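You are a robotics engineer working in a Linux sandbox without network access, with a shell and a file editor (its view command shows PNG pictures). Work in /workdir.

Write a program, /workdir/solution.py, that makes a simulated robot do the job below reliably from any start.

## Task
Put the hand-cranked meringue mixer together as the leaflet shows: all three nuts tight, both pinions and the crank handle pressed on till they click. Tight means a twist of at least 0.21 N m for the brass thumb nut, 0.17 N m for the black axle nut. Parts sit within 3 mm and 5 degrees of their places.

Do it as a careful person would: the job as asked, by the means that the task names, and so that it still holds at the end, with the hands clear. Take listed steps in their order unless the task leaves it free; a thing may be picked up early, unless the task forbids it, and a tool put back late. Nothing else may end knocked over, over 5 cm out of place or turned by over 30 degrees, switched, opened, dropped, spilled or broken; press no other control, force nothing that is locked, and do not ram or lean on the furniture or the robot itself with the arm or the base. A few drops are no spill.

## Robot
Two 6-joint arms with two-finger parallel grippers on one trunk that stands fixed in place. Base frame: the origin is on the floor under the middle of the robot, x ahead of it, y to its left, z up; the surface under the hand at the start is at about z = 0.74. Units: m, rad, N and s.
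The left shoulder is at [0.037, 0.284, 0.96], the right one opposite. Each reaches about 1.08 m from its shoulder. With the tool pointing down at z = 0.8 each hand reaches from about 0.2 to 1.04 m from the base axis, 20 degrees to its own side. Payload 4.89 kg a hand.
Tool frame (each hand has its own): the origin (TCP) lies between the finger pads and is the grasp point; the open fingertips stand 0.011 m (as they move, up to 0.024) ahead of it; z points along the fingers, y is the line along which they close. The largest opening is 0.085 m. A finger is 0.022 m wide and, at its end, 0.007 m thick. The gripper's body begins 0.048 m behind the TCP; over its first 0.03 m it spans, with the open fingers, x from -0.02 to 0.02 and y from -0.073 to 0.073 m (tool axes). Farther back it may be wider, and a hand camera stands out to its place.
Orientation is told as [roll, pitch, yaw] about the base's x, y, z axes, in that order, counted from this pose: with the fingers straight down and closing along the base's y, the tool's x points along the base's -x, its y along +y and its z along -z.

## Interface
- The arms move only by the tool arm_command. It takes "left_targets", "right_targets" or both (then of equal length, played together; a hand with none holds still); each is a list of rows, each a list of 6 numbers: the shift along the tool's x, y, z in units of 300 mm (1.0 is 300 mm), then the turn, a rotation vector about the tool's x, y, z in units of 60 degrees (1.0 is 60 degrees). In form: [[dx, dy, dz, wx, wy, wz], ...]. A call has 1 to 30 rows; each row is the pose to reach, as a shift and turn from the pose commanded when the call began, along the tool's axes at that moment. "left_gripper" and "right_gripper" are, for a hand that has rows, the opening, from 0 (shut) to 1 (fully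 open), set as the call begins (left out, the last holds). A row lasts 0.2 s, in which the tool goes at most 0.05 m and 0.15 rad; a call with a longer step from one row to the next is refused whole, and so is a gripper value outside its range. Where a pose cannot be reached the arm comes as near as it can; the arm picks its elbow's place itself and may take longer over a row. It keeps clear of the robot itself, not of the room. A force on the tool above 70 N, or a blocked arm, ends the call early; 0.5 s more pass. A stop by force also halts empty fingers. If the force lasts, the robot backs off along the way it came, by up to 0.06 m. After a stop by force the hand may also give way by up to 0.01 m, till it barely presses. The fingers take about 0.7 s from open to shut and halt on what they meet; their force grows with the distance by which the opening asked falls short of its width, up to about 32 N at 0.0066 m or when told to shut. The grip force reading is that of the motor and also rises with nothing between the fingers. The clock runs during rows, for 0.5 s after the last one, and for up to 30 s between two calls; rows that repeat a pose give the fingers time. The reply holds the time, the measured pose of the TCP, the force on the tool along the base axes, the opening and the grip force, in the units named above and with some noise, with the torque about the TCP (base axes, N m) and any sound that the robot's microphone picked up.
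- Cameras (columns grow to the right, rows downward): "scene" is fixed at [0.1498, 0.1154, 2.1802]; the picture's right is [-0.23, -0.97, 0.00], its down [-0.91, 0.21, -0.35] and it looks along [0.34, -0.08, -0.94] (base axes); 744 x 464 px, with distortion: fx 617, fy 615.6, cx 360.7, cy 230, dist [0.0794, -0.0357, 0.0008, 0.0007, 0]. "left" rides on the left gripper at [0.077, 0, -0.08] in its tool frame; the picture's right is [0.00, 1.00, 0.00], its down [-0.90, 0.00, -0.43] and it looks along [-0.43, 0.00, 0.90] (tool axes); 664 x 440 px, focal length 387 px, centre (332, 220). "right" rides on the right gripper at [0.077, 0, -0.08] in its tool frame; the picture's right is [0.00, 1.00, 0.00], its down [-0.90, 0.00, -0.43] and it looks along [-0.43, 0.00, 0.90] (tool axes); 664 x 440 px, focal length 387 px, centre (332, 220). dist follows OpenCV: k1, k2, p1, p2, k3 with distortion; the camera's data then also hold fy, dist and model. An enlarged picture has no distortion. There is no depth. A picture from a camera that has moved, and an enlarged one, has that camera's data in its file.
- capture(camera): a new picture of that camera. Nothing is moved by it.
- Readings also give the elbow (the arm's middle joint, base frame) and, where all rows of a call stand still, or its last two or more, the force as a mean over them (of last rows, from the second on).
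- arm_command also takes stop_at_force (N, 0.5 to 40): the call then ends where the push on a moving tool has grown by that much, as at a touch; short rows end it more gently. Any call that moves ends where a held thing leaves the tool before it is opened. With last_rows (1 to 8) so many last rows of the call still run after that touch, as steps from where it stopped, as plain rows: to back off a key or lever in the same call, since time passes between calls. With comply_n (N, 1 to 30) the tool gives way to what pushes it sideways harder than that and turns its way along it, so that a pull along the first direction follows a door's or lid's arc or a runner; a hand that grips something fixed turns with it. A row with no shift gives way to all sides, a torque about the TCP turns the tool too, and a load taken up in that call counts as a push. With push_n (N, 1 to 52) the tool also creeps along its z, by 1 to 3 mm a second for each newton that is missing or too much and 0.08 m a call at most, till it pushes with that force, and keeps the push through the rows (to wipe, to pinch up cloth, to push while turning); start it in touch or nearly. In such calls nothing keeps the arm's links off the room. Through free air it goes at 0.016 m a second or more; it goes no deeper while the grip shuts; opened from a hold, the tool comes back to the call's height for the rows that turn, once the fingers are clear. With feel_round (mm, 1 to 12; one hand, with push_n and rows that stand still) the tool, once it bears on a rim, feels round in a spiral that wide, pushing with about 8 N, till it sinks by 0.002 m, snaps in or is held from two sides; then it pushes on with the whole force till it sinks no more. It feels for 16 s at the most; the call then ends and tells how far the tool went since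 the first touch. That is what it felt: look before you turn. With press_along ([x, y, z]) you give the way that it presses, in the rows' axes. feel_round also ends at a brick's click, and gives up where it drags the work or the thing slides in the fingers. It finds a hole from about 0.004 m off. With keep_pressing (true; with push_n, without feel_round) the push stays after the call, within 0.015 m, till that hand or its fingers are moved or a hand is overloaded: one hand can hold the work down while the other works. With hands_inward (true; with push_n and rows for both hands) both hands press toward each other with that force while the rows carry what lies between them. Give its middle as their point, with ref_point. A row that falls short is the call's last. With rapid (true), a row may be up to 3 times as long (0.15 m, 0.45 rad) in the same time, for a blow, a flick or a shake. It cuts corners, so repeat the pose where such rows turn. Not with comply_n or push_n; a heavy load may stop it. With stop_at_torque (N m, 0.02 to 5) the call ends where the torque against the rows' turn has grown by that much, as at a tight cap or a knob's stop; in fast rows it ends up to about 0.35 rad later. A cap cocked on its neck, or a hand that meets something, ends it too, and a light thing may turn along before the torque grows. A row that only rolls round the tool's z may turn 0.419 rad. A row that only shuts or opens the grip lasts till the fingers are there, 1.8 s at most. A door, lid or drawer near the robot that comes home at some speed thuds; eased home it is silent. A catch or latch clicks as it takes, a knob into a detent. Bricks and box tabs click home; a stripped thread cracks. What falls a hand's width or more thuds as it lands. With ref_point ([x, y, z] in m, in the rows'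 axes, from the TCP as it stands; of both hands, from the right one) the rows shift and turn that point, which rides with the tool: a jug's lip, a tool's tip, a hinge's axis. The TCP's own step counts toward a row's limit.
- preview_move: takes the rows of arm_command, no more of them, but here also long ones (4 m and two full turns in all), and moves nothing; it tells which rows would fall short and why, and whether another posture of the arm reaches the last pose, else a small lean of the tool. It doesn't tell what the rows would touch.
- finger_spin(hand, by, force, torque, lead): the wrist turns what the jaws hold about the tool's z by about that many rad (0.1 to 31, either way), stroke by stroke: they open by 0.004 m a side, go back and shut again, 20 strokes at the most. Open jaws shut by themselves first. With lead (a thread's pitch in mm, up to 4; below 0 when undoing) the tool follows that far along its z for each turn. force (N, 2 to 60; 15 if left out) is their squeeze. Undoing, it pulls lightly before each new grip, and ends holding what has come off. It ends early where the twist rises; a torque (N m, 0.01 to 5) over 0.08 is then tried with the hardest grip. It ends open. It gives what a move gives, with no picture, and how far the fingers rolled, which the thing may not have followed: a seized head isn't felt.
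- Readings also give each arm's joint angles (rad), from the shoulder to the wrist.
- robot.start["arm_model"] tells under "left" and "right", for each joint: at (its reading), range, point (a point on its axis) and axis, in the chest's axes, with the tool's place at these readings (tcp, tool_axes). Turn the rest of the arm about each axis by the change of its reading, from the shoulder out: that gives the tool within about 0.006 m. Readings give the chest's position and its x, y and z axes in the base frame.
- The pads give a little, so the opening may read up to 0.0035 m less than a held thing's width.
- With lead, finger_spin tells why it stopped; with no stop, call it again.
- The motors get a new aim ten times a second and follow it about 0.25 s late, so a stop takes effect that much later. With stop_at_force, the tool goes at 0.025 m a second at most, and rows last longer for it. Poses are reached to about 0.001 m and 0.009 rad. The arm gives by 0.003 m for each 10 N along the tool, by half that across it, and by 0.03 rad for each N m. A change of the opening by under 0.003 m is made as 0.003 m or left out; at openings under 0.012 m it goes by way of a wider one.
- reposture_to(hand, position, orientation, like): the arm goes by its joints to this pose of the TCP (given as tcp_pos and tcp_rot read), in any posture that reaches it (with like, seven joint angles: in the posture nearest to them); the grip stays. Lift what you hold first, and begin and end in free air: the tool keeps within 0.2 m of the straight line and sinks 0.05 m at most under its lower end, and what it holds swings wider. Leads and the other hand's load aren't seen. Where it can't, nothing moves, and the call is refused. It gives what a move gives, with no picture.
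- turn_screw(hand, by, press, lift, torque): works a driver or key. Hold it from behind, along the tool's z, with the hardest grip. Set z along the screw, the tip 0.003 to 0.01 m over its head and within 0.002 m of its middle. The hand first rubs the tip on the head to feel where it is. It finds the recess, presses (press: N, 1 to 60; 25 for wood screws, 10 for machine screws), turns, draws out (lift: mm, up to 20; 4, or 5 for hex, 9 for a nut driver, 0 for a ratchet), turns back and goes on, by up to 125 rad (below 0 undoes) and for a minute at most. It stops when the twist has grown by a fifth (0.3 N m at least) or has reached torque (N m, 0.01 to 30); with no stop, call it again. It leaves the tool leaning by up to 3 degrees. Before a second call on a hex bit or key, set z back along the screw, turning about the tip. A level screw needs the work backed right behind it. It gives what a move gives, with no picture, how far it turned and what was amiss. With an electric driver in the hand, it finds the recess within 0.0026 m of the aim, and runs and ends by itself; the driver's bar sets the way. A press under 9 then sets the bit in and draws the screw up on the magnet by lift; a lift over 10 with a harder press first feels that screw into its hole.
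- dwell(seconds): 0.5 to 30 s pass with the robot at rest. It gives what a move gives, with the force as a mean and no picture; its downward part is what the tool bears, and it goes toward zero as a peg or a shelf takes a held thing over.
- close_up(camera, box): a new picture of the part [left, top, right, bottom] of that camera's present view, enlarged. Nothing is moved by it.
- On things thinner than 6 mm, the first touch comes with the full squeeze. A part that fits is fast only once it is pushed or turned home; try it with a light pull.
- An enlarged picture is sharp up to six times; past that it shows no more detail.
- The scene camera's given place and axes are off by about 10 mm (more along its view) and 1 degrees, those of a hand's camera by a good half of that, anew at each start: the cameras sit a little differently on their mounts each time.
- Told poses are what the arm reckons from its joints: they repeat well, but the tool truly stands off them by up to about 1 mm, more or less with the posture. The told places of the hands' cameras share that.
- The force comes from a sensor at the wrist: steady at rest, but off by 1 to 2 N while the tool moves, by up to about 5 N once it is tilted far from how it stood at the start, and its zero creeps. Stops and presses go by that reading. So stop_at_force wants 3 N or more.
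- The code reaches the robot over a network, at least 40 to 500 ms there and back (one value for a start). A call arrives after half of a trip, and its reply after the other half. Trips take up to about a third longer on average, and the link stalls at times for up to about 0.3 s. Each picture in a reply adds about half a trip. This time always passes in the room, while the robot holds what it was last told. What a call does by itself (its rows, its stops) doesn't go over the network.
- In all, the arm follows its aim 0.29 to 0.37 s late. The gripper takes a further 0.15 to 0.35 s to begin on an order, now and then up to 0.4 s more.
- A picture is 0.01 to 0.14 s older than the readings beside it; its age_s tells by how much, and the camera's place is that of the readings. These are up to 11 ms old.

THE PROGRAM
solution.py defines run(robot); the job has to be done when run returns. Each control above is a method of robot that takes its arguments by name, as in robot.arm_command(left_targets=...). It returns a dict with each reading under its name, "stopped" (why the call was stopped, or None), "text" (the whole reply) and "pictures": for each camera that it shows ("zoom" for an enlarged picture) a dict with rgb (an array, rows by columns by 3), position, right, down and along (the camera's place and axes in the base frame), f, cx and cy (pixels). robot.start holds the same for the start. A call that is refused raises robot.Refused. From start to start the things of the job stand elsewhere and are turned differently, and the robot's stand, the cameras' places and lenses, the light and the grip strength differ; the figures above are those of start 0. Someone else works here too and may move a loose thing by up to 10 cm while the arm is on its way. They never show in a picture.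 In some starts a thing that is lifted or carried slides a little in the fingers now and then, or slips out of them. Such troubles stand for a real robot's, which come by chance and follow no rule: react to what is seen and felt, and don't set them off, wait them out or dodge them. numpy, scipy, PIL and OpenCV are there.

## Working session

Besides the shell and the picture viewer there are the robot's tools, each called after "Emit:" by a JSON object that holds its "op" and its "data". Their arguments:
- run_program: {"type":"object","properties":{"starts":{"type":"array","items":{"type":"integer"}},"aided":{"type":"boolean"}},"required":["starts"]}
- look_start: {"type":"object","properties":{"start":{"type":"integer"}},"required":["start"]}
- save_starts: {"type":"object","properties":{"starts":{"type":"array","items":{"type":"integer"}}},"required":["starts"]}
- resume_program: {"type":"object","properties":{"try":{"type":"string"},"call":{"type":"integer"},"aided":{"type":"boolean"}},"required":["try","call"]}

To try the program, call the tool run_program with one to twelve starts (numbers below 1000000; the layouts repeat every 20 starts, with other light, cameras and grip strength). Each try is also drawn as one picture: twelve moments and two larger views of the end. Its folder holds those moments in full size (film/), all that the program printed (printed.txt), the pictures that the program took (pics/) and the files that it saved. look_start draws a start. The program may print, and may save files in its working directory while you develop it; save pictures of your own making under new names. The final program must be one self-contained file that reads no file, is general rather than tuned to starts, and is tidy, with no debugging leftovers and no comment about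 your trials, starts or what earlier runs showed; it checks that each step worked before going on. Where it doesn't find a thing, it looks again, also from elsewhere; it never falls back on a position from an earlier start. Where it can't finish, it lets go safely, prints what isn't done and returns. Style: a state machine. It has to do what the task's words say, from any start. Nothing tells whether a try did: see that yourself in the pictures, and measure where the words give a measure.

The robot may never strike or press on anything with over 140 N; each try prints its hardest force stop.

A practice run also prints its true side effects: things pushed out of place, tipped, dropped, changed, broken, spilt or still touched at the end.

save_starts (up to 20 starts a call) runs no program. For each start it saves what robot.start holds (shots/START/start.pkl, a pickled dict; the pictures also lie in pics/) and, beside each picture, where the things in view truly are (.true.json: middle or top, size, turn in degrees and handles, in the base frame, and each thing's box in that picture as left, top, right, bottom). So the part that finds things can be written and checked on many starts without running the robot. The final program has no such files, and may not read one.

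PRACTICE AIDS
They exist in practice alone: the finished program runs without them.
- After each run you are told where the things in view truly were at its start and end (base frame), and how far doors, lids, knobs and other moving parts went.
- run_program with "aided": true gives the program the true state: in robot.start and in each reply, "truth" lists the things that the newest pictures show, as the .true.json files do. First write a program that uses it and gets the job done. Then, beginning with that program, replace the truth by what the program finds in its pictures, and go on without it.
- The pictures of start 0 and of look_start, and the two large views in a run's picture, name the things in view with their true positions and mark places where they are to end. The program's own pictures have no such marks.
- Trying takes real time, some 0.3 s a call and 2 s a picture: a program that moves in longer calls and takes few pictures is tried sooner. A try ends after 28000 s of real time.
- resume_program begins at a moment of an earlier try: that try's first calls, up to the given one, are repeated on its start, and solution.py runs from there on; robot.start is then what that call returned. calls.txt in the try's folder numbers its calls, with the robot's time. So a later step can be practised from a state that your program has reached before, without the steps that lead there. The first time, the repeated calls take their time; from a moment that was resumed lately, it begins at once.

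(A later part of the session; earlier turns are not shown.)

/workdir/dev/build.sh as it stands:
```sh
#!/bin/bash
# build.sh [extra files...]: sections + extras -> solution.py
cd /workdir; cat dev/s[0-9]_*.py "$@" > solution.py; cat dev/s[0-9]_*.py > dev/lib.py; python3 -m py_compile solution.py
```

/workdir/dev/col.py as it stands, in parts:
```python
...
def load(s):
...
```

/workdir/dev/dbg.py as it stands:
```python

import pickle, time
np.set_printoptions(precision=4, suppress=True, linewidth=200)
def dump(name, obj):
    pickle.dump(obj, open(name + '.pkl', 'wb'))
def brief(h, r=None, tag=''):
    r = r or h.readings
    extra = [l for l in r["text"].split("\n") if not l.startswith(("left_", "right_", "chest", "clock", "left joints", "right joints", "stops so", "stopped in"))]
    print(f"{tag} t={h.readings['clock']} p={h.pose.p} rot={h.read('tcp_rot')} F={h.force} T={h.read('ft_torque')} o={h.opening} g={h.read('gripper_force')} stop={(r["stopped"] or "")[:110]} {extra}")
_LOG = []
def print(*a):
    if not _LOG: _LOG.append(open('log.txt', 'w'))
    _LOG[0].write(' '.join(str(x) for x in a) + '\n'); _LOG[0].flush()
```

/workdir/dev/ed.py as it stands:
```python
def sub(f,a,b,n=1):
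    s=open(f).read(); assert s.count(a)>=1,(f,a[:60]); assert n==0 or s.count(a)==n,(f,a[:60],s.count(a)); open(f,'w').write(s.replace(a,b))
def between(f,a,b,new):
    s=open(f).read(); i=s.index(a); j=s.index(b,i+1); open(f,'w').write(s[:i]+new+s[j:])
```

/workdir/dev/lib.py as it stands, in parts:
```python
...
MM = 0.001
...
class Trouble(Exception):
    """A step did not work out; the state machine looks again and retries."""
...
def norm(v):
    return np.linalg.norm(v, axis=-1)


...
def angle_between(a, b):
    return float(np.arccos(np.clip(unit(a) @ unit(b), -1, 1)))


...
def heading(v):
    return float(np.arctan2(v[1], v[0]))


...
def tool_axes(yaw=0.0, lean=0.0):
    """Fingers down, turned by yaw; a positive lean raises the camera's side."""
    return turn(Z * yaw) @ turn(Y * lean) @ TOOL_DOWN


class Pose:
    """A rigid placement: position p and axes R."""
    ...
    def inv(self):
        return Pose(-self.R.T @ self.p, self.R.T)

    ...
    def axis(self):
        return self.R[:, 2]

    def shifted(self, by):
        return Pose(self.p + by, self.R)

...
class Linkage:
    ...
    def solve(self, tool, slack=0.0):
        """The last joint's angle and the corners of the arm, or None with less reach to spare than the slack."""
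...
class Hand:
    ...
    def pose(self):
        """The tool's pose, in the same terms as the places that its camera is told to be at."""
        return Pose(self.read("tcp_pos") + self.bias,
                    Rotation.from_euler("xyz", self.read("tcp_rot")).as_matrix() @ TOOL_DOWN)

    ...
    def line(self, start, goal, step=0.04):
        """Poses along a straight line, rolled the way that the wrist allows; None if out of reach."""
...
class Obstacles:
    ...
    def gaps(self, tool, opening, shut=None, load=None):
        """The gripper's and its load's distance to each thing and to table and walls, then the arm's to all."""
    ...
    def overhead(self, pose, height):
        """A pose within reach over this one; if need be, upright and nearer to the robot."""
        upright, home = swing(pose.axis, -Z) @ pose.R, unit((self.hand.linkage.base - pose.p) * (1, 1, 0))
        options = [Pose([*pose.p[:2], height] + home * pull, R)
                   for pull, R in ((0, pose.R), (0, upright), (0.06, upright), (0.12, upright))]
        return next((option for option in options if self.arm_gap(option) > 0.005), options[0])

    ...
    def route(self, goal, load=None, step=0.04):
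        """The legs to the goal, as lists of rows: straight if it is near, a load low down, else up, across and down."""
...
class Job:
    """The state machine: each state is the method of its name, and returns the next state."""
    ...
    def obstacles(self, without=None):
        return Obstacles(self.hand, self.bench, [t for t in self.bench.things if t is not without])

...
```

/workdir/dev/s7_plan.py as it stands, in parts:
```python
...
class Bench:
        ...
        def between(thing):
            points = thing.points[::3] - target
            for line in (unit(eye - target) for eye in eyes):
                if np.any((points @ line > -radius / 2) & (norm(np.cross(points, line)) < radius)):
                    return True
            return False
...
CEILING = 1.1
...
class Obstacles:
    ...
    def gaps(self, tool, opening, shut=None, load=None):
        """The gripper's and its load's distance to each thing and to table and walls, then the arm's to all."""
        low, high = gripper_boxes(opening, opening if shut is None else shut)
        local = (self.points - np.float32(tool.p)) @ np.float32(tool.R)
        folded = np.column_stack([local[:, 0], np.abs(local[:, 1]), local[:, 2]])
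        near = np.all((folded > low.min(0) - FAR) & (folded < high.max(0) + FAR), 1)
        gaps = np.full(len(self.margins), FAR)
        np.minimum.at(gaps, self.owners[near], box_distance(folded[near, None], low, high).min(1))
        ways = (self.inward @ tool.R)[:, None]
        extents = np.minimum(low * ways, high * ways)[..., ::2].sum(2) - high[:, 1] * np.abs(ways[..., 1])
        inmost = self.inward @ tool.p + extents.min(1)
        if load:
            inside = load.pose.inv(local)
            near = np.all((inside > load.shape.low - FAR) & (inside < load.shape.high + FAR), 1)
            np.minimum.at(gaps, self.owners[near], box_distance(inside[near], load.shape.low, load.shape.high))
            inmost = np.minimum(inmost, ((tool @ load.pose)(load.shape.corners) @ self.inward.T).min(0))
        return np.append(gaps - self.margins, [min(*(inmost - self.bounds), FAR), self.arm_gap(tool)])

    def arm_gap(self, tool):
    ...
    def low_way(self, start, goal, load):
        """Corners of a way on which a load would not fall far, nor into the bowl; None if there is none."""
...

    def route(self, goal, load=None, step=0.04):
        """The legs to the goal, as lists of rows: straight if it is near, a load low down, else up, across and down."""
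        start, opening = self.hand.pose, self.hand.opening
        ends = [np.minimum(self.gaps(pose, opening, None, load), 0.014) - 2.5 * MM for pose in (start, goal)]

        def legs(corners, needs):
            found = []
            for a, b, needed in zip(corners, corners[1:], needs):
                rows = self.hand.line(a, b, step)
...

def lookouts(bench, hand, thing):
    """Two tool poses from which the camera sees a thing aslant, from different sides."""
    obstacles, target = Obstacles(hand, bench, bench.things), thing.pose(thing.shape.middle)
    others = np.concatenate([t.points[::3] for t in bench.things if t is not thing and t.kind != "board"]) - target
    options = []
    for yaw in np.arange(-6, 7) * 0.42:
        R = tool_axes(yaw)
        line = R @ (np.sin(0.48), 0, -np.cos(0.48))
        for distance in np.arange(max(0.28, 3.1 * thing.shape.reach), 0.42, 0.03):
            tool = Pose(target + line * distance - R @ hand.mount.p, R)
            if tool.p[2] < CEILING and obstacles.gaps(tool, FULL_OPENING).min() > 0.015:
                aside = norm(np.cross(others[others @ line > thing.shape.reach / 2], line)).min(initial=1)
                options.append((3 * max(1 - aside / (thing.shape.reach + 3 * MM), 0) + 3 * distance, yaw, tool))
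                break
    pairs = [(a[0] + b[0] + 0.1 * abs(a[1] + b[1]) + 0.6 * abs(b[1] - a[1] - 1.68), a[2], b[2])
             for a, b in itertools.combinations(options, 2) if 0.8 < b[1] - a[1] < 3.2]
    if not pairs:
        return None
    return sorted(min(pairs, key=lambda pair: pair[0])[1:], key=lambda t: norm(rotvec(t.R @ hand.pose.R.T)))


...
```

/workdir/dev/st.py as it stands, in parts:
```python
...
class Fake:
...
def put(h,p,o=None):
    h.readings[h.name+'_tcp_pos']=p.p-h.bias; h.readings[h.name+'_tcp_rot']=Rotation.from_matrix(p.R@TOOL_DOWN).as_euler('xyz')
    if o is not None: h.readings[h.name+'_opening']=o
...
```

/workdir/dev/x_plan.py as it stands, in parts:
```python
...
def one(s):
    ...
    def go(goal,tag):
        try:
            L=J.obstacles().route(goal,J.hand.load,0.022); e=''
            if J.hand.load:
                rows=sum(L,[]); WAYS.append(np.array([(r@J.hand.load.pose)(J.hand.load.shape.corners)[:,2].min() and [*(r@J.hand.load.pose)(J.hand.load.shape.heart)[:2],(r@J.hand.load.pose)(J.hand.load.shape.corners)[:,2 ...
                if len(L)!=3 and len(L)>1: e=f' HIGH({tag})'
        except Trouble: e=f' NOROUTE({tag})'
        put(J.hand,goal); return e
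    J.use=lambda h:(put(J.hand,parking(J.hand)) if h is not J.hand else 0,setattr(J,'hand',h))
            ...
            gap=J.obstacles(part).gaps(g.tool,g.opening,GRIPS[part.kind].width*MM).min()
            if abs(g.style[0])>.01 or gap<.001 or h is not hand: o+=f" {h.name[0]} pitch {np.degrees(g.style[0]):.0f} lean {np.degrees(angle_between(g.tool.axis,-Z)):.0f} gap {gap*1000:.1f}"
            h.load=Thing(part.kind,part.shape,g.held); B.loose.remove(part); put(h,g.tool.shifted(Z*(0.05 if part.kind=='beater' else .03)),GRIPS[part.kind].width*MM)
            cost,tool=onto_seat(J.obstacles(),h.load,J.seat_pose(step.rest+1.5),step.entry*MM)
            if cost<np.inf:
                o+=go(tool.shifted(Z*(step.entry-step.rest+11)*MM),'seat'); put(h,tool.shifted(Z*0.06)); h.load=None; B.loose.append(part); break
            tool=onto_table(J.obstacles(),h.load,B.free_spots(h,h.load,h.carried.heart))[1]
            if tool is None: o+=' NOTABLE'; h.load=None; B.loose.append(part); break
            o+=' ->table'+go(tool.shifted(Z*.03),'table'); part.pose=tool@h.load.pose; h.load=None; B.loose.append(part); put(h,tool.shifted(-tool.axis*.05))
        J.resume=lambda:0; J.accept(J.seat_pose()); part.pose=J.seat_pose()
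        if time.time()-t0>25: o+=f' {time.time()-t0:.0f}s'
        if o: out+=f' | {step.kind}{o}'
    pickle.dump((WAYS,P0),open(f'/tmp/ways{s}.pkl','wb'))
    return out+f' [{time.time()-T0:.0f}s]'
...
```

View /workdir/v/a.png

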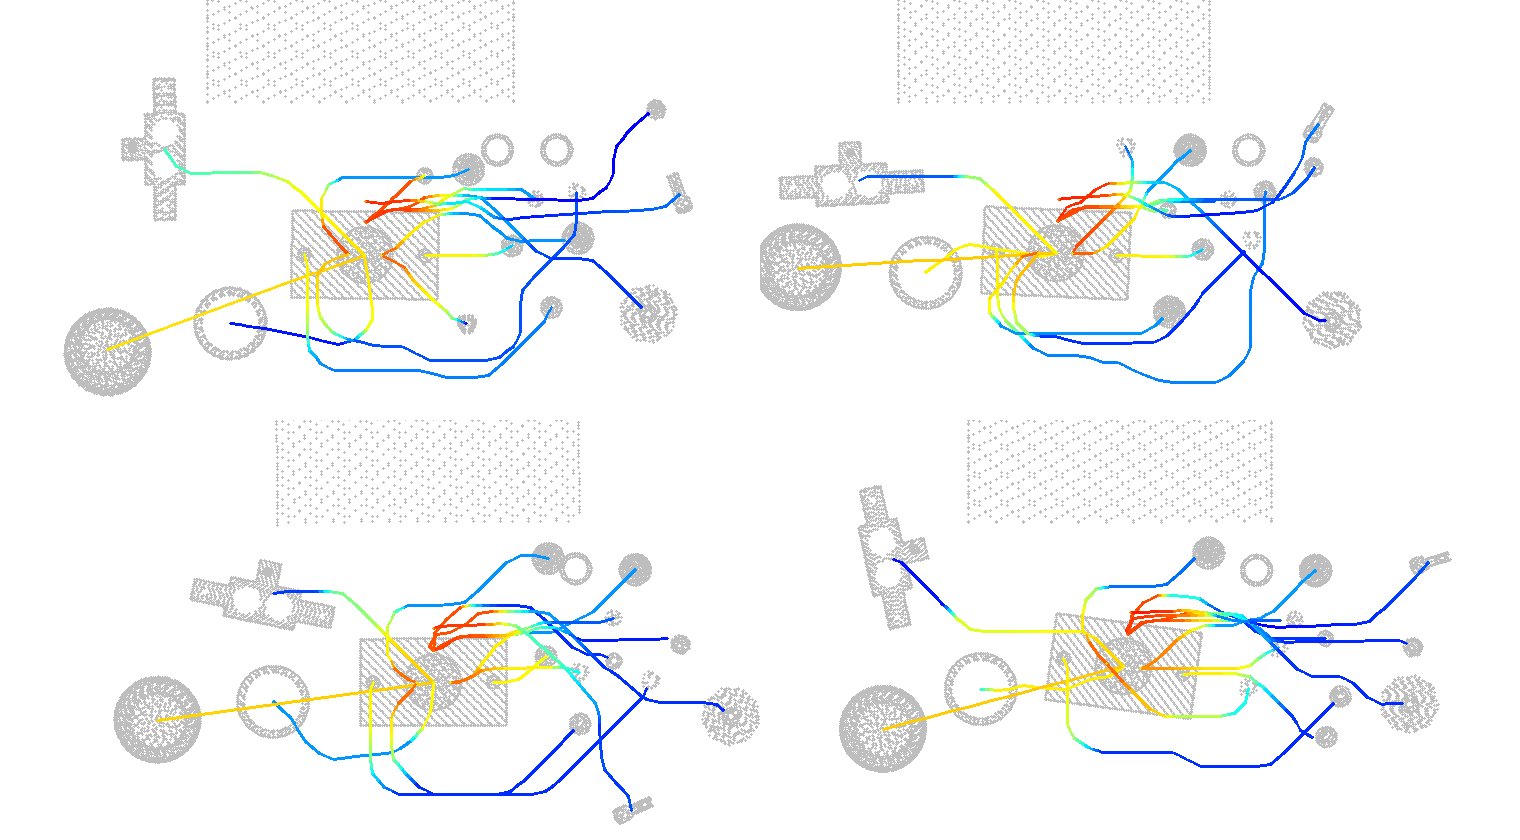

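```bash
cd /workdir/dev; cat > a.py <<'E'
from ed import *
sub('s7_plan.py','''            inside = load.pose.inv(local)
''','''            inside = load.pose.inv(local)
            if load.kind != "bridge":
                inside[:, 0], inside[:, 1] = norm(inside[:, :2]), 0
''')
sub('x_plan.py',"except Trouble: e=f' NOROUTE({tag})'","except Trouble:\n            e=f' NOROUTE({tag})'; pickle.dump((B,J.hand.name,J.hand.pose,J.hand.opening,J.hand.load,goal,model,rd,mounts),open(f'/tmp/nr{s}.pkl','wb'))")
E
python3 a.py; cd ..; dev/build.sh; cd dev; timeout 550 python3 x_plan.py 32 36
```

```text
32: | thumb nut r pitch 9 lean 5 gap 1.6 | spacer r pitch 63 lean 29 gap 2.8 NOROUTE(seat) 113s | cap nut r pitch 36 lean 16 gap 1.3 ->table 34s | handle r pitch 63 lean 21 gap 0.4 [186s]
36: | thumb nut r pitch 0 lean 9 gap 0.9 | beater r pitch 63 lean 21 gap 15.6 | cap nut r pitch 27 lean 8 gap 0.8 HIGH(seat) | handle r pitch 72 lean 10 gap 7.0 ->table HIGH(table) NOROUTE(look) [71s]
```

```bash
cd /workdir/dev; cat > c.py <<'E'
from st import *
def desc(p): return f'{p.p.round(3)} lean {np.degrees(angle_between(p.axis,-Z)):.0f} ax {p.axis.round(2)} yaw {np.degrees(heading(np.cross(p.R[:,1],Z))):.0f}'
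for s in sys.argv[1:]:
    B,name,pose,o,load,goal,model,rd,mounts=pickle.load(open(f'/tmp/nr{s}.pkl','rb'))
    r=Fake(); r.start=dict(rd,arm_model=model,pictures={h:dict(rgb=np.zeros((440,664,3)),f=387) for h in mounts})
    J=Job(r); J.bench=B; h=J.hand=[h for h in J.hands if h.name==name][0]; put(h,pose,o); h.load=load; O=J.obstacles()
    names=[t.kind for t in B.things]+['table','arm']
    for t,p in (('start',pose),('goal',goal)):
        g=O.gaps(p,o,None,load); print(t,desc(p),names[g.argmin()],g.min().round(4),'roll',h.linkage.solve(p)[0].round(2))
    for z in (0.97,1.03,1.09):
        a,b=O.overhead(pose,z),O.overhead(goal,z); print(z,desc(a),'|',desc(b))
        for u,v in ((pose,a),(a,b),(b,goal)):
            rows=h.line(u,v)
            if not rows: print('   noline'); continue
            G=np.array([O.gaps(x,o,None,load) for x in rows]); print('   ',names[G.min(0).argmin()],G.min(1).round(3))
    try: L=O.route(goal,load); print('route',[len(l) for l in L])
    except Trouble as t: print(t)
E
python3 c.py 32 36
```

```text
start [ 0.555 -0.154  0.799] lean 29 ax [ 0.01  0.49 -0.87] yaw 89 stand 0.0164 roll -1.52
goal [ 0.622 -0.027  0.93 ] lean 63 ax [-0.82  0.34 -0.45] yaw -22 bridge 0.012 roll 0.31
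0.97 [ 0.555 -0.154  0.97 ] lean 29 ax [ 0.01  0.49 -0.87] yaw 89 | [ 0.622 -0.027  0.97 ] lean 63 ax [-0.82  0.34 -0.45] yaw -22
    bridge [0.016 0.009 0.015 0.018 0.018]
    gear [0.018 0.018 0.018 0.018 0.018 0.018 0.018 0.018 0.018 0.018 0.018 0.018 0.018 0.018 0.018 0.018 0.018 0.018 0.018]
    bridge [0.012]
1.03 [ 0.555 -0.154  1.03 ] lean 29 ax [ 0.01  0.49 -0.87] yaw 89 | [ 0.622 -0.027  1.03 ] lean 0 ax [ 0.  0. -1.] yaw -22
    bridge [0.015 0.009 0.018 0.018 0.018 0.018]
    gear [0.018 0.018 0.018 0.018 0.018 0.018 0.018 0.018 0.018 0.018 0.018 0.018 0.018 0.018 0.018 0.018]
    bridge [0.018 0.018 0.018 0.018 0.018 0.018 0.018 0.018 0.012]
1.09 [ 0.555 -0.154  1.09 ] lean 29 ax [ 0.01  0.49 -0.87] yaw 89 | [ 0.622 -0.027  1.09 ] lean 0 ax [ 0.  0. -1.] yaw -22
    bridge [0.016 0.009 0.018 0.018 0.018 0.018 0.018 0.018]
    gear [0.018 0.018 0.018 0.018 0.018 0.018 0.018 0.018 0.018 0.018 0.018 0.018 0.018 0.018 0.018 0.018]
    bridge [0.018 0.018 0.018 0.018 0.018 0.018 0.018 0.018 0.012]
no clear way for the right hand to [ 0.622 -0.027  0.93 ]Traceback (most recent call last):
  File "/workdir/dev/c.py", line 9, in <module>
    g=O.gaps(p,o,None,load); print(t,desc(p),names[g.argmin()],g.min().round(4),'roll',h.linkage.solve(p)[0].round(2))
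                                                                                       ~~~~~~~~~~~~~~~~~~^^^
TypeError: 'NoneType' object is not subscriptable
```

```bash
cd /workdir/dev; cat > a.py <<'E'
from ed import *
between('s7_plan.py','    def route(self','def lookouts','''    def ways(self, start, goal, load):
        """The corners of ways to try: straight if it is near, low down for a load, else up, across and down."""
        if norm(goal.p - start.p) < 0.12:
            yield [], [], []
        if load and norm((goal.p - start.p)[:2]) > 0.03 and (way := self.low_way(start, goal, load)):
            yield way[:1], way[1:], []
        lowest = max(start.p[2], goal.p[2], self.table + 0.17)
        for detour in ([], [(0.5, (start.p[1] + goal.p[1]) / 2)]):
            for z in np.arange(lowest, max(CEILING, lowest + MM), 0.02):
                near = [pose.shifted(Z * min(0.05, z - pose.p[2])) for pose in (start, goal)]
                near = [raised if self.arm_gap(raised) > 0 else pose for raised, pose in zip(near, (start, goal))]
                across = [*(Pose([*xy, z], tool_axes()) for xy in detour), self.overhead(goal, z)]
                yield [near[0], self.overhead(start, z)], across, [near[1]]

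    def route(self, goal, load=None, step=0.04):
        """The legs of a clear way to the goal, as lists of rows; long legs come to rest at their ends."""
        start, opening = self.hand.pose, self.hand.opening
        first, last = (self.gaps(pose, opening, None, load) - 2.5 * MM for pose in (start, goal))

        def legs(corners, needs):
            found = []
            for a, b, needed in zip(corners, corners[1:], needs):
                rows = self.hand.line(a, b, step)
                if not rows or any(np.any(self.gaps(row, opening, None, load) < needed) for row in rows):
                    return None
                if norm(a.p - b.p) > 0.1 * MM or len(rows) > 1 or (b is goal and not found):
                    found.append(rows + [b] * (a is start or b is goal or norm(a.p - b.p) > 0.03))
            return found

        for room in (0.011, 0.005):
            leaving, arriving = np.minimum(first, room), np.minimum(last, room)
            crossing = np.append(np.full(len(first) - 1, room), min(first[-1], last[-1], 0.0))
            for up, across, down in self.ways(start, goal, load):
                needs = [leaving] * len(up) + [crossing] * len(across) + [arriving] * (len(down) + 1)
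                if found := legs([start, *up, *across, *down, goal], needs if up else [np.minimum(leaving, arriving)]):
                    return found
        raise Trouble(f"no clear way for the {self.hand.name} hand to {goal.p.round(3)}")


''')
sub('x_plan.py',"if len(L)!=3 and len(L)>1: e=f' HIGH({tag})'","if 1<len(L)<6 and norm((goal.p-J.hand.pose.p)[:2])>.12: e=f' HIGH({tag})'")
sub('x_plan.py',"put(h,tool.shifted(-tool.axis*.05))","put(h,tool.shifted(-tool.axis*.05) if h.line(tool,tool.shifted(-tool.axis*.05)) else tool.shifted(Z*.05))")
E
python3 a.py; cd ..; dev/build.sh; cd dev; python3 c.py 32 | tail -1; timeout 500 python3 x_plan.py 36 29 23 34
```

```text
    bridge [0.018 0.018 0.018 0.018 0.018 0.018 0.018 0.018 0.012]Traceback (most recent call last):
  File "/workdir/dev/c.py", line 16, in <module>
    try: L=O.route(goal,load); print('route',[len(l) for l in L])
           ~~~~~~~^^^^^^^^^^^
  File "/workdir/dev/lib.py", line 1391, in route
    if found := legs([start, *up, *across, *down, goal], needs if up else [np.minimum(leaving, arriving)]):
                ~~~~^^^^^^^^^^^^^^^^^^^^^^^^^^^^^^^^^^^^^^^^^^^^^^^^^^^^^^^^^^^^^^^^^^^^^^^^^^^^^^^^^^^^^^
  File "/workdir/dev/lib.py", line 1383, in legs
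    found.append(rows + [b] * (a is start or b is goal or norm(a.p - b.p) > 0.03))
                        ~~~~^~~~~~~~~~~~~~~~~~~~~~~~~~~~~~~~~~~~~~~~~~~~~~~~~~~~~
TypeError: can't multiply sequence by non-int of type 'numpy.bool'
multiprocessing.pool.RemoteTraceback: 
"""
Traceback (most recent call last):
  File "/workdir/dev/x_plan.py", line 39, in one
    for p in poses: o+=go(p,'look')
                       ~~^^^^^^^^^^
  File "/workdir/dev/x_plan.py", line 18, in go
    L=J.obstacles().route(goal,J.hand.load,0.022); e=''
  File "/workdir/dev/lib.py", line 1391, in route
    if found := legs([start, *up, *across, *down, goal], needs if up else [np.minimum(leaving, arriving)]):
                ~~~~^^^^^^^^^^^^^^^^^^^^^^^^^^^^^^^^^^^^^^^^^^^^^^^^^^^^^^^^^^^^^^^^^^^^^^^^^^^^^^^^^^^^^^
  File "/workdir/dev/lib.py", line 1383, in legs
    found.append(rows + [b] * (a is start or b is goal or norm(a.p - b.p) > 0.03))
                        ~~~~^~~~~~~~~~~~~~~~~~~~~~~~~~~~~~~~~~~~~~~~~~~~~~~~~~~~~
TypeError: can't multiply sequence by non-int of type 'numpy.bool'
"""

The above exception was the direct cause of the following exception:

Traceback (most recent call last):
  File "/workdir/dev/x_plan.py", line 59, in <module>
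    for o in Pool(2).imap(one,[int(a) for a in sys.argv[1:]] or starts()): print(o,flush=True)
             ~~~~~~~~~~~~^^^^^^^^^^^^^^^^^^^^^^^^^^^^^^^^^^^^^^^^^^^^^^^^
TypeError: can't multiply sequence by non-int of type 'numpy.bool'
```

```bash
cd /workdir/dev; cat > a.py <<'E'
from ed import *
sub('s7_plan.py',"rows + [b] * (a is start or b is goal or norm(a.p - b.p) > 0.03))","rows + [b] * bool(a is start or b is goal or norm(a.p - b.p) > 0.03))")
E
python3 a.py; cd ..; dev/build.sh; cd dev; python3 c.py 32 | tail -1; timeout 500 python3 x_plan.py 36 29 23 34
```

```text
route [4, 3, 3, 4, 3, 3, 3, 2, 2]
36: | thumb nut r pitch 0 lean 9 gap 0.9 | beater r pitch 63 lean 21 gap 15.6 | cap nut r pitch 27 lean 8 gap 0.8 HIGH(seat) | handle r pitch 72 lean 10 gap 7.0 ->table HIGH(table) [76s]
29: | beater r pitch 63 lean 26 gap 11.1 | pinion r pitch 18 lean 25 gap 4.4 | cap nut r pitch 27 lean 21 gap 4.1 HIGH(seat) | handle r pitch 63 lean 19 gap 6.1 [63s]
23: | cap nut r pitch -18 lean 17 gap 2.9 | handle r pitch 63 lean 20 gap 5.5 [48s]
34: | cap nut r pitch 18 lean 1 gap 2.5 | handle r pitch 63 lean 8 gap 5.0 [54s]
```

```bash
cd /workdir; dev/build.sh dev/dbg.py dev/trace.py; free -m; cat /sys/fs/cgroup/memory.max 2>/dev/null; nohup bash -c 'for i in $(seq 1 200); do echo $(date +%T) $(free -m | awk "/Mem/{print \$3}") $(ps -eo rss,pcpu,comm --sort=-rss | sed -n 2,4p | tr "\n" " "); sleep 30; done' > /tmp/mem.txt 2>&1 &
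```

```text
               total        used        free      shared  buff/cache   available
Mem:            3984         357        3485          13         369        3627
Swap:              0           0           0
```

Emit:
{"op": "run_program", "data": {"starts": [40,42,45,47,49,55]}}

```text
start 40: the program ran to its end; ended at 1542 s after 488 calls; force stops 0; side effects: none; picture: runs/013_start40/film.png
truly, at the start (base frame, m): beater stand middle [0.611, 0.022, 0.801], turned -87.0 degrees; bowl ring middle [0.532, 0.221, 0.757], turned 41.0 degrees; copper bowl middle [0.583, 0.423, 0.787], turned -81.0 degrees; bridge middle [0.74, 0.299, 0.786], turned -93.0 degrees; balloon beater middle [0.765, -0.16, 0.798], turned 90.0 degrees; balloon beater middle [0.765, -0.245, 0.798], turned 90.0 degrees; spacer middle [0.572, -0.272, 0.755], turned 166.0 degrees; big gear middle [0.607, -0.372, 0.763], turned -147.0 degrees; washer middle [0.695, -0.215, 0.759], turned 90.0 degrees; brass thumb nut middle [0.68, -0.262, 0.756], turned -36.0 degrees; pinion middle [0.518, -0.171, 0.751], turned 160.0 degrees; brass thumb nut middle [0.735, -0.061, 0.747], turned -23.0 degrees; pinion middle [0.556, -0.219, 0.755], turned 102.0 degrees; black axle nut middle [0.771, -0.43, 0.748], turned 165.0 degrees; crank handle middle [0.696, -0.351, 0.759], turned -146.0 degrees; drying board middle [0.659, 0.304, 0.749], turned -93.0 degrees
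truly, at the end (base frame, m): beater stand middle [0.611, 0.022, 0.801], turned -87.0 degrees; bowl ring middle [0.611, 0.022, 0.764], turned 18.0 degrees; copper bowl middle [0.612, 0.022, 0.8], turned -102.0 degrees; bridge middle [0.627, 0.022, 0.87], turned -87.0 degrees; balloon beater middle [0.613, -0.003, 0.822], turned 90.0 degrees; balloon beater middle [0.61, 0.045, 0.822], turned 90.0 degrees; big gear middle [0.657, 0.024, 0.877], turned -86.0 degrees; washer middle [0.656, 0.024, 0.887], turned 90.0 degrees; brass thumb nut middle [0.616, -0.064, 0.857], turned -83.0 degrees; pinion middle [0.613, -0.003, 0.867], turned -149.0 degrees; brass thumb nut middle [0.606, 0.107, 0.857], turned -83.0 degrees; pinion middle [0.61, 0.045, 0.867], turned 102.0 degrees; black axle nut middle [0.657, 0.024, 0.897], turned -77.0 degrees; crank handle middle [0.688, 0.026, 0.899], turned -23.0 degrees; drying board middle [0.659, 0.304, 0.749], turned -93.0 degrees; drying board middle [0.67, -0.25, 0.761], turned -90.0 degrees
done 14/14 real 2682s cpu 269s [] 0

start 42: the program ran to its end; ended at 1605 s after 501 calls; force stops 0; side effects: none; picture: runs/013_start42/film.png
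truly, at the start (base frame, m): beater stand middle [0.655, -0.12, 0.801], turned -90.0 degrees; bowl ring middle [0.643, 0.064, 0.757], turned -82.0 degrees; copper bowl middle [0.591, 0.264, 0.787], turned -63.0 degrees; bridge middle [0.772, 0.176, 0.786], turned -86.0 degrees; balloon beater middle [0.518, -0.344, 0.759], turned 89.0 degrees; balloon beater middle [0.79, -0.424, 0.798], turned -142.0 degrees; spacer middle [0.858, -0.38, 0.755], turned -17.0 degrees; big gear middle [0.579, -0.499, 0.763], turned -153.0 degrees; washer middle [0.745, -0.365, 0.759], turned 90.0 degrees; brass thumb nut middle [0.768, -0.225, 0.747], turned -104.0 degrees; pinion middle [0.837, -0.241, 0.746], turned 177.0 degrees; brass thumb nut middle [0.63, -0.263, 0.756], turned 87.0 degrees; pinion middle [0.708, -0.414, 0.755], turned 148.0 degrees; black axle nut middle [0.874, -0.439, 0.753], turned 144.0 degrees; crank handle middle [0.838, -0.535, 0.759], turned -154.0 degrees; drying board middle [0.691, 0.17, 0.749], turned -86.0 degrees
truly, at the end (base frame, m): beater stand middle [0.655, -0.12, 0.801], turned -90.0 degrees; bowl ring middle [0.655, -0.121, 0.764], turned -128.0 degrees; copper bowl middle [0.654, -0.122, 0.8], turned -85.0 degrees; bridge middle [0.671, -0.121, 0.87], turned -90.0 degrees; balloon beater middle [0.424, -0.283, 0.759], turned 95.0 degrees; balloon beater middle [0.656, -0.097, 0.822], turned -142.0 degrees; spacer middle [0.858, -0.38, 0.755], turned -17.0 degrees; big gear middle [0.579, -0.499, 0.763], turned -153.0 degrees; washer middle [0.745, -0.365, 0.759], turned 90.0 degrees; brass thumb nut middle [0.655, -0.206, 0.857], turned -171.0 degrees; pinion middle [0.837, -0.241, 0.746], turned 177.0 degrees; brass thumb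 nut middle [0.655, -0.034, 0.857], turned 141.0 degrees; pinion middle [0.708, -0.414, 0.755], turned 148.0 degrees; black axle nut middle [0.874, -0.439, 0.753], turned 144.0 degrees; crank handle middle [0.837, -0.533, 0.759], turned 165.0 degrees
done 6/14 real 2731s cpu 291s ['6:carry: the bridge is not where it was', '6:carry: the bridge is not where it was', '6:carry: the bridge is not where it was', '6:carry: the bridge is not where it was', '6:carry: the bridge is not where it was', '6:survey: the stand is not to be seen', '6:carry: the bridge is not where it was'] 7

start 45: the program ran to its end; ended at 1613 s after 472 calls; force stops 0; side effects: none; picture: runs/013_start45/film.png
truly, at the start (base frame, m): beater stand middle [0.632, -0.014, 0.801], turned -86.0 degrees; bowl ring middle [0.547, 0.213, 0.757], turned 53.0 degrees; copper bowl middle [0.578, 0.39, 0.787], turned 149.0 degrees; bridge middle [0.74, 0.274, 0.786], turned -86.0 degrees; balloon beater middle [0.765, -0.21, 0.798], turned 90.0 degrees; balloon beater middle [0.765, -0.295, 0.798], turned 90.0 degrees; spacer middle [0.679, -0.141, 0.75], turned -2.0 degrees; big gear middle [0.526, -0.439, 0.762], turned -81.0 degrees; washer middle [0.695, -0.265, 0.759], turned 90.0 degrees; brass thumb nut middle [0.519, -0.216, 0.753], turned 58.0 degrees; pinion middle [0.597, -0.166, 0.755], turned 90.0 degrees; brass thumb nut middle [0.707, -0.215, 0.756], turned -167.0 degrees; pinion middle [0.524, -0.146, 0.746], turned 167.0 degrees; black axle nut middle [0.599, -0.449, 0.753], turned 10.0 degrees; crank handle middle [0.705, -0.374, 0.759], turned -129.0 degrees; drying board middle [0.66, 0.268, 0.749], turned -86.0 degrees
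truly, at the end (base frame, m): beater stand middle [0.632, -0.014, 0.801], turned -86.0 degrees; bowl ring middle [0.633, -0.014, 0.764], turned 31.0 degrees; copper bowl middle [0.633, -0.014, 0.8], turned 126.0 degrees; bridge middle [0.649, -0.013, 0.87], turned -86.0 degrees; balloon beater middle [0.632, 0.01, 0.822], turned 90.0 degrees; balloon beater middle [0.635, -0.037, 0.822], turned 90.0 degrees; big gear middle [0.678, -0.011, 0.877], turned -88.0 degrees; brass thumb nut middle [0.627, 0.072, 0.857], turned 29.0 degrees; pinion middle [0.632, 0.01, 0.867], turned 74.0 degrees; brass thumb nut middle [0.638, -0.1, 0.857], turned -39.0 degrees; pinion middle [0.635, -0.037, 0.867], turned -50.0 degrees; black axle nut middle [0.678, -0.011, 0.897], turned -85.0 degrees; crank handle middle [0.709, -0.01, 0.899], turned -1.0 degrees; drying board middle [0.66, 0.268, 0.749], turned -86.0 degrees; drying board middle [0.67, -0.3, 0.761], turned -90.0 degrees
done 14/14 real 2762s cpu 334s [] 0

start 47: the program ran to its end; ended at 1834 s after 549 calls; force stops 0; side effects: none; picture: runs/013_start47/film.png
truly, at the start (base frame, m): beater stand middle [0.605, -0.02, 0.801], turned -90.0 degrees; bowl ring middle [0.737, 0.164, 0.757], turned 93.0 degrees; copper bowl middle [0.547, 0.371, 0.787], turned 164.0 degrees; bridge middle [0.788, 0.321, 0.782], turned -5.0 degrees; balloon beater middle [0.683, -0.319, 0.798], turned 163.0 degrees; balloon beater middle [0.809, -0.281, 0.798], turned -87.0 degrees; spacer middle [0.727, -0.148, 0.746], turned 112.0 degrees; big gear middle [0.537, -0.366, 0.763], turned 35.0 degrees; washer middle [0.695, -0.265, 0.759], turned 90.0 degrees; brass thumb nut middle [0.64, -0.152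, 0.751], turned -60.0 degrees; pinion middle [0.801, -0.125, 0.746], turned 125.0 degrees; brass thumb nut middle [0.548, -0.186, 0.756], turned -133.0 degrees; pinion middle [0.753, -0.258, 0.755], turned -19.0 degrees; black axle nut middle [0.78, -0.448, 0.753], turned 68.0 degrees; crank handle middle [0.91, -0.379, 0.75], turned -4.0 degrees; drying board middle [0.67, -0.3, 0.761], turned -90.0 degrees
truly, at the end (base frame, m): beater stand middle [0.605, -0.02, 0.801], turned -90.0 degrees; bowl ring middle [0.604, -0.021, 0.764], turned 48.0 degrees; copper bowl middle [0.605, -0.021, 0.8], turned 141.0 degrees; bridge middle [0.621, -0.02, 0.87], turned -90.0 degrees; balloon beater middle [0.606, 0.005, 0.822], turned 165.0 degrees; balloon beater middle [0.605, -0.044, 0.822], turned -86.0 degrees; big gear middle [0.651, -0.02, 0.877], turned -84.0 degrees; brass thumb nut middle [0.605, 0.066, 0.857], turned 36.0 degrees; pinion middle [0.606, 0.005, 0.867], turned 126.0 degrees; brass thumb nut middle [0.605, -0.106, 0.857], turned -159.0 degrees; pinion middle [0.605, -0.044, 0.867], turned 98.0 degrees; black axle nut middle [0.651, -0.02, 0.897], turned 147.0 degrees; crank handle middle [0.682, -0.016, 0.899], turned 106.0 degrees; drying board middle [0.665, 0.287, 0.749], turned -87.0 degrees; drying board middle [0.67, -0.299, 0.761], turned -90.0 degrees
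done 14/14 real 3357s cpu 440s ['3:pick: the thumb nut has moved', '3:find: the thumb nut is not where it was'] 2

start 49: the program ran to its end; ended at 1309 s after 422 calls; force stops 0; side effects: none; picture: runs/013_start49/film.png
truly, at the start (base frame, m): beater stand middle [0.611, 0.039, 0.801], turned -92.0 degrees; bowl ring middle [0.596, 0.232, 0.757], turned 89.0 degrees; copper bowl middle [0.511, 0.417, 0.785], turned -106.0 degrees; bridge middle [0.748, 0.304, 0.786], turned -91.0 degrees; balloon beater middle [0.782, -0.047, 0.759], turned 176.0 degrees; balloon beater middle [0.765, -0.245, 0.798], turned 90.0 degrees; spacer middle [0.713, -0.276, 0.755], turned -114.0 degrees; big gear middle [0.603, -0.349, 0.763], turned 77.0 degrees; washer middle [0.695, -0.215, 0.759], turned 90.0 degrees; brass thumb nut middle [0.579, -0.167, 0.756], turned -92.0 degrees; pinion middle [0.708, -0.103, 0.752], turned 39.0 degrees; brass thumb nut middle [0.603, -0.261, 0.756], turned 131.0 degrees; pinion middle [0.641, -0.121, 0.755], turned 36.0 degrees; black axle nut middle [0.829, -0.295, 0.752], turned -90.0 degrees; crank handle middle [0.762, -0.312, 0.759], turned -84.0 degrees; drying board middle [0.667, 0.306, 0.749], turned -91.0 degrees
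truly, at the end (base frame, m): beater stand middle [0.611, 0.039, 0.801], turned -92.0 degrees; bowl ring middle [0.611, 0.038, 0.764], turned 44.0 degrees; copper bowl middle [0.611, 0.037, 0.8], turned -84.0 degrees; bridge middle [0.628, 0.038, 0.87], turned -92.0 degrees; balloon beater middle [0.566, 0.287, 0.798], turned -59.0 degrees; balloon beater middle [0.613, 0.063, 0.822], turned 90.0 degrees; spacer middle [0.713, -0.276, 0.755], turned -114.0 degrees; big gear middle [0.603, -0.349, 0.763], turned 77.0 degrees; washer middle [0.695, -0.215, 0.759], turned 90.0 degrees; brass thumb nut middle [0.609, -0.047, 0.857], turned -100.0 degrees; pinion middle [0.708, -0.103, 0.752], turned 39.0 degrees; brass thumb nut middle [0.614, 0.125, 0.857], turned 91.0 degrees; pinion middle [0.641, -0.121, 0.755], turned 36.0 degrees; black axle nut middle [0.829, -0.295, 0.752], turned -90.0 degrees; crank handle middle [0.762, -0.312, 0.759], turned -84.0 degrees; drying board middle [0.668, 0.306, 0.749], turned -91.0 degrees
done 6/14 real 1885s cpu 235s ['6:pick: the beater has moved', '6:pick: the beater has moved', '6:pick: the beater has moved', '6:pick: the beater has moved', '6:pick: the beater has moved', '6:pick: the beater has moved', '6:pick: the beater has moved', '6:pick: the beater has moved'] 13

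start 55: the program ran to its end; ended at 1544 s after 474 calls; force stops 0; side effects: none; picture: runs/013_start55/film.png
truly, at the start (base frame, m): beater stand middle [0.607, -0.063, 0.801], turned -92.0 degrees; bowl ring middle [0.588, 0.152, 0.757], turned 86.0 degrees; copper bowl middle [0.607, 0.314, 0.787], turned 46.0 degrees; bridge middle [0.744, 0.216, 0.786], turned -94.0 degrees; balloon beater middle [0.716, -0.377, 0.798], turned -39.0 degrees; balloon beater middle [0.803, -0.37, 0.798], turned 43.0 degrees; spacer middle [0.561, -0.363, 0.755], turned 15.0 degrees; big gear middle [0.54, -0.444, 0.763], turned 42.0 degrees; washer middle [0.695, -0.315, 0.759], turned 90.0 degrees; brass thumb nut middle [0.616, -0.341, 0.756], turned -21.0 degrees; pinion middle [0.764, -0.311, 0.755], turned -15.0 degrees; brass thumb nut middle [0.539, -0.275, 0.756], turned -129.0 degrees; pinion middle [0.64, -0.195, 0.751], turned 0.0 degrees; black axle nut middle [0.642, -0.499, 0.753], turned 74.0 degrees; crank handle middle [0.785, -0.477, 0.759], turned -162.0 degrees; drying board middle [0.67, -0.35, 0.761], turned -90.0 degrees
truly, at the end (base frame, m): beater stand middle [0.607, -0.063, 0.801], turned -92.0 degrees; bowl ring middle [0.607, -0.062, 0.764], turned 54.0 degrees; copper bowl middle [0.607, -0.061, 0.8], turned 68.0 degrees; bridge middle [0.623, -0.064, 0.87], turned -92.0 degrees; balloon beater middle [0.607, -0.087, 0.822], turned -39.0 degrees; balloon beater middle [0.608, -0.038, 0.822], turned 43.0 degrees; big gear middle [0.653, -0.065, 0.877], turned -89.0 degrees; washer middle [0.653, -0.064, 0.887], turned 90.0 degrees; brass thumb nut middle [0.61, 0.023, 0.857], turned -52.0 degrees; pinion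 middle [0.607, -0.087, 0.867], turned -60.0 degrees; brass thumb nut middle [0.604, -0.149, 0.857], turned -144.0 degrees; pinion middle [0.608, -0.038, 0.867], turned -166.0 degrees; black axle nut middle [0.653, -0.065, 0.897], turned 153.0 degrees; crank handle middle [0.684, -0.064, 0.899], turned -67.0 degrees; drying board middle [0.67, -0.35, 0.761], turned -90.0 degrees; drying board middle [0.663, 0.222, 0.749], turned -94.0 degrees
done 14/14 real 2866s cpu 309s [] 0
```

```bash
cd /workdir; sort -k2 -n /tmp/mem.txt | tail -2; awk '/FIND beater \(6\)/{f=1} f' runs/013_start42/log.txt | cut -c1-190 | head -34; echo; awk '/FIND beater \(6\)/{f=1} f' runs/013_start49/log.txt | cut -c1-190 | head -34
```

```text
17:32:22 2718 617580 28.6 python3.13 467900 28.4 python3.13 450832 26.8 python3.13
17:31:52 2757 619896 27.9 python3.13 617204 27.1 python3.13 514952 25.6 python3.13
[810s #210] FIND beater (6) right
    o049_find_beater s=0.66 c=0.79 n=492 at=[516.2, -343.8, 759.1] tilt=84 d=[0.1, -0.1, -0.2]
    grasp right pitch=63 lean=25 yaw=-4 h=[98.0, 5.2] o=0.022 cpu=6
[820s #215] PICK beater (6) right
    o051_ref_beater s=0.66 c=0.86 n=160 d=[0.5, 0.2, -0.3] r=[-0.0, 0.1, -0.2]
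    #221 arm_command {'stop_at_force': 5} p=[462.3, -333.9, 781.4] F=[-0.9, 0.7, -0.9] o=0.0219  
    o052_hand_beater s=0.66 c=0.55 n=55 d=[-0.6, 0.6, 0.7] r=[-0.5, 0.7, 0.0] heart=[-19.9, 0.9, 29.4] pitch=62.5 o=0.008
[845s #224] CARRY beater (6) right
    o053_hand_beater s=0.61 c=0.58 n=56 d=[-0.5, 0.5, 0.5] r=[-0.5, 0.7, -0.0] heart=[-19.8, 0.9, 29.2] pitch=62.6 o=0.008
    o054_ref_bridge s=0.00 c=0.71 n=1 d=[0.0, 0.0, 0.0] r=[0.0, 0.0, 0.0]
  !! Lost the bridge is not where it was
[857s #228] RECOVER beater (6) right
Trying again: the bridge is not where it was.
[860s #229] SURVEY beater (6) right
    table 0.7397 [[0.2, -0.79], [1.08, 0.62]] [[-0.2, 0.1, 0.1], [-0.1, 0.1, 0.6]] stand [655.2, -120.0, 739.7] -0.2 [('gear', [579.5, -498.9]), ('handle', [838.1, -531.7]), ('pinion', [837.
[977s #270] CARRY beater (6) right
    o055_hand_beater s=0.63 c=0.62 n=55 d=[-0.3, 0.5, 0.8] r=[-0.3, 1.6, -0.1] heart=[-19.6, 0.9, 29.4] pitch=61.7 o=0.008
    o056_ref_bridge s=0.00 c=0.98 n=1 d=[0.0, 0.0, 0.0] r=[0.0, 0.0, 0.0]
  !! Lost the bridge is not where it was
[987s #274] RECOVER beater (6) right
Trying again: the bridge is not where it was.
[991s #275] SURVEY beater (6) right
    table 0.7395 [[0.2, -0.79], [1.08, 0.62]] [[-0.2, 0.1, 0.1], [-0.1, 0.1, 0.6]] stand [655.6, -119.9, 739.5] -0.2 [('gear', [578.8, -497.8]), ('handle', [833.6, -532.1]), ('pinion', [836.
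[1099s #314] CARRY beater (6) right
    o057_hand_beater s=0.65 c=0.53 n=61 d=[-1.5, 0.5, 5.7] r=[-0.6, 10.4, 0.1] heart=[-20.9, 0.9, 34.4] pitch=52.8 o=0.008
    o058_ref_bridge s=0.00 c=0.62 n=1 d=[0.0, 0.0, 0.0] r=[0.0, 0.0, 0.0]
  !! Lost the bridge is not where it was
[1109s #318] RECOVER beater (6) right
Trying again: the bridge is not where it was.
[1113s #319] SURVEY beater (6) right
    table 0.74 [[0.2, -0.79], [1.08, 0.62]] [[-0.2, 0.1, 0.1], [-0.1, 0.1, 0.6]] stand [655.3, -119.7, 740.0] -0.5 [('gear', [579.3, -498.0]), ('handle', [838.7, -532.3]), ('pinion', [708.3,
[1219s #356] CARRY beater (6) right
    o059_hand_beater s=0.63 c=0.61 n=56 d=[-3.6, -0.0, 3.3] r=[0.1, -1.0, -0.0] heart=[-24.4, 0.8, 37.7] pitch=53.9 o=0.008
    o060_ref_bridge s=0.00 c=0.51 n=1 d=[0.0, 0.0, 0.0] r=[0.0, 0.0, 0.0]

[746s #205] FIND beater (6) right
    o047_find_beater s=0.70 c=0.72 n=471 at=[782.0, -45.1, 758.9] tilt=84 d=[-0.2, 0.2, -0.7]
    grasp right pitch=63 lean=25 yaw=-97 h=[98.0, 5.2] o=0.022 cpu=7
[755s #210] PICK beater (6) right
    o049_ref_beater s=0.68 c=0.20 n=161 d=[-0.5, 0.2, -0.1] r=[-0.1, 0.0, -0.3]
  !! Trouble the beater has moved
[772s #214] RECOVER beater (6) right
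Trying again: the beater has moved.
[774s #215] FIND beater (6) right
    o050_find_beater s=0.68 c=0.72 n=471 at=[782.0, -45.2, 758.8] tilt=84 d=[-0.0, -0.0, -0.2]
    grasp right pitch=63 lean=25 yaw=-97 h=[98.0, 5.2] o=0.022 cpu=7
[783s #220] PICK beater (6) right
    o052_ref_beater s=0.70 c=0.21 n=159 d=[-0.3, 0.1, 0.1] r=[0.0, 0.0, -0.3]
  !! Trouble the beater has moved
[800s #224] RECOVER beater (6) right
Trying again: the beater has moved.
[802s #225] FIND beater (6) right
    o053_find_beater s=0.63 c=0.73 n=470 at=[782.1, -45.2, 759.0] tilt=84 d=[-0.0, -0.0, 0.0]
    grasp right pitch=63 lean=26 yaw=-97 h=[98.0, 5.2] o=0.022 cpu=7
[811s #230] PICK beater (6) right
    o055_ref_beater s=0.68 c=0.22 n=158 d=[-0.5, 0.3, 0.2] r=[0.3, 0.0, -0.4]
  !! Trouble the beater has moved
[828s #234] RECOVER beater (6) right
Trying again: the beater has moved.
[830s #235] FIND beater (6) right
    o056_find_beater s=0.69 c=0.72 n=471 at=[781.9, -45.2, 758.9] tilt=84 d=[-0.1, -0.0, 0.1]
    grasp right pitch=63 lean=25 yaw=-97 h=[98.0, 5.2] o=0.022 cpu=7
[839s #240] PICK beater (6) right
    o058_ref_beater s=0.68 c=0.22 n=160 d=[-0.1, 0.3, -0.1] r=[0.0, 0.0, -0.2]
  !! Trouble the beater has moved
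[856s #244] RECOVER beater (6) right
Trying again: the beater has moved.
[858s #245] FIND beater (6) right
    o059_find_beater s=0.58 c=0.73 n=470 at=[781.9, -45.1, 759.3] tilt=84 d=[-0.1, 0.2, 0.3]
```

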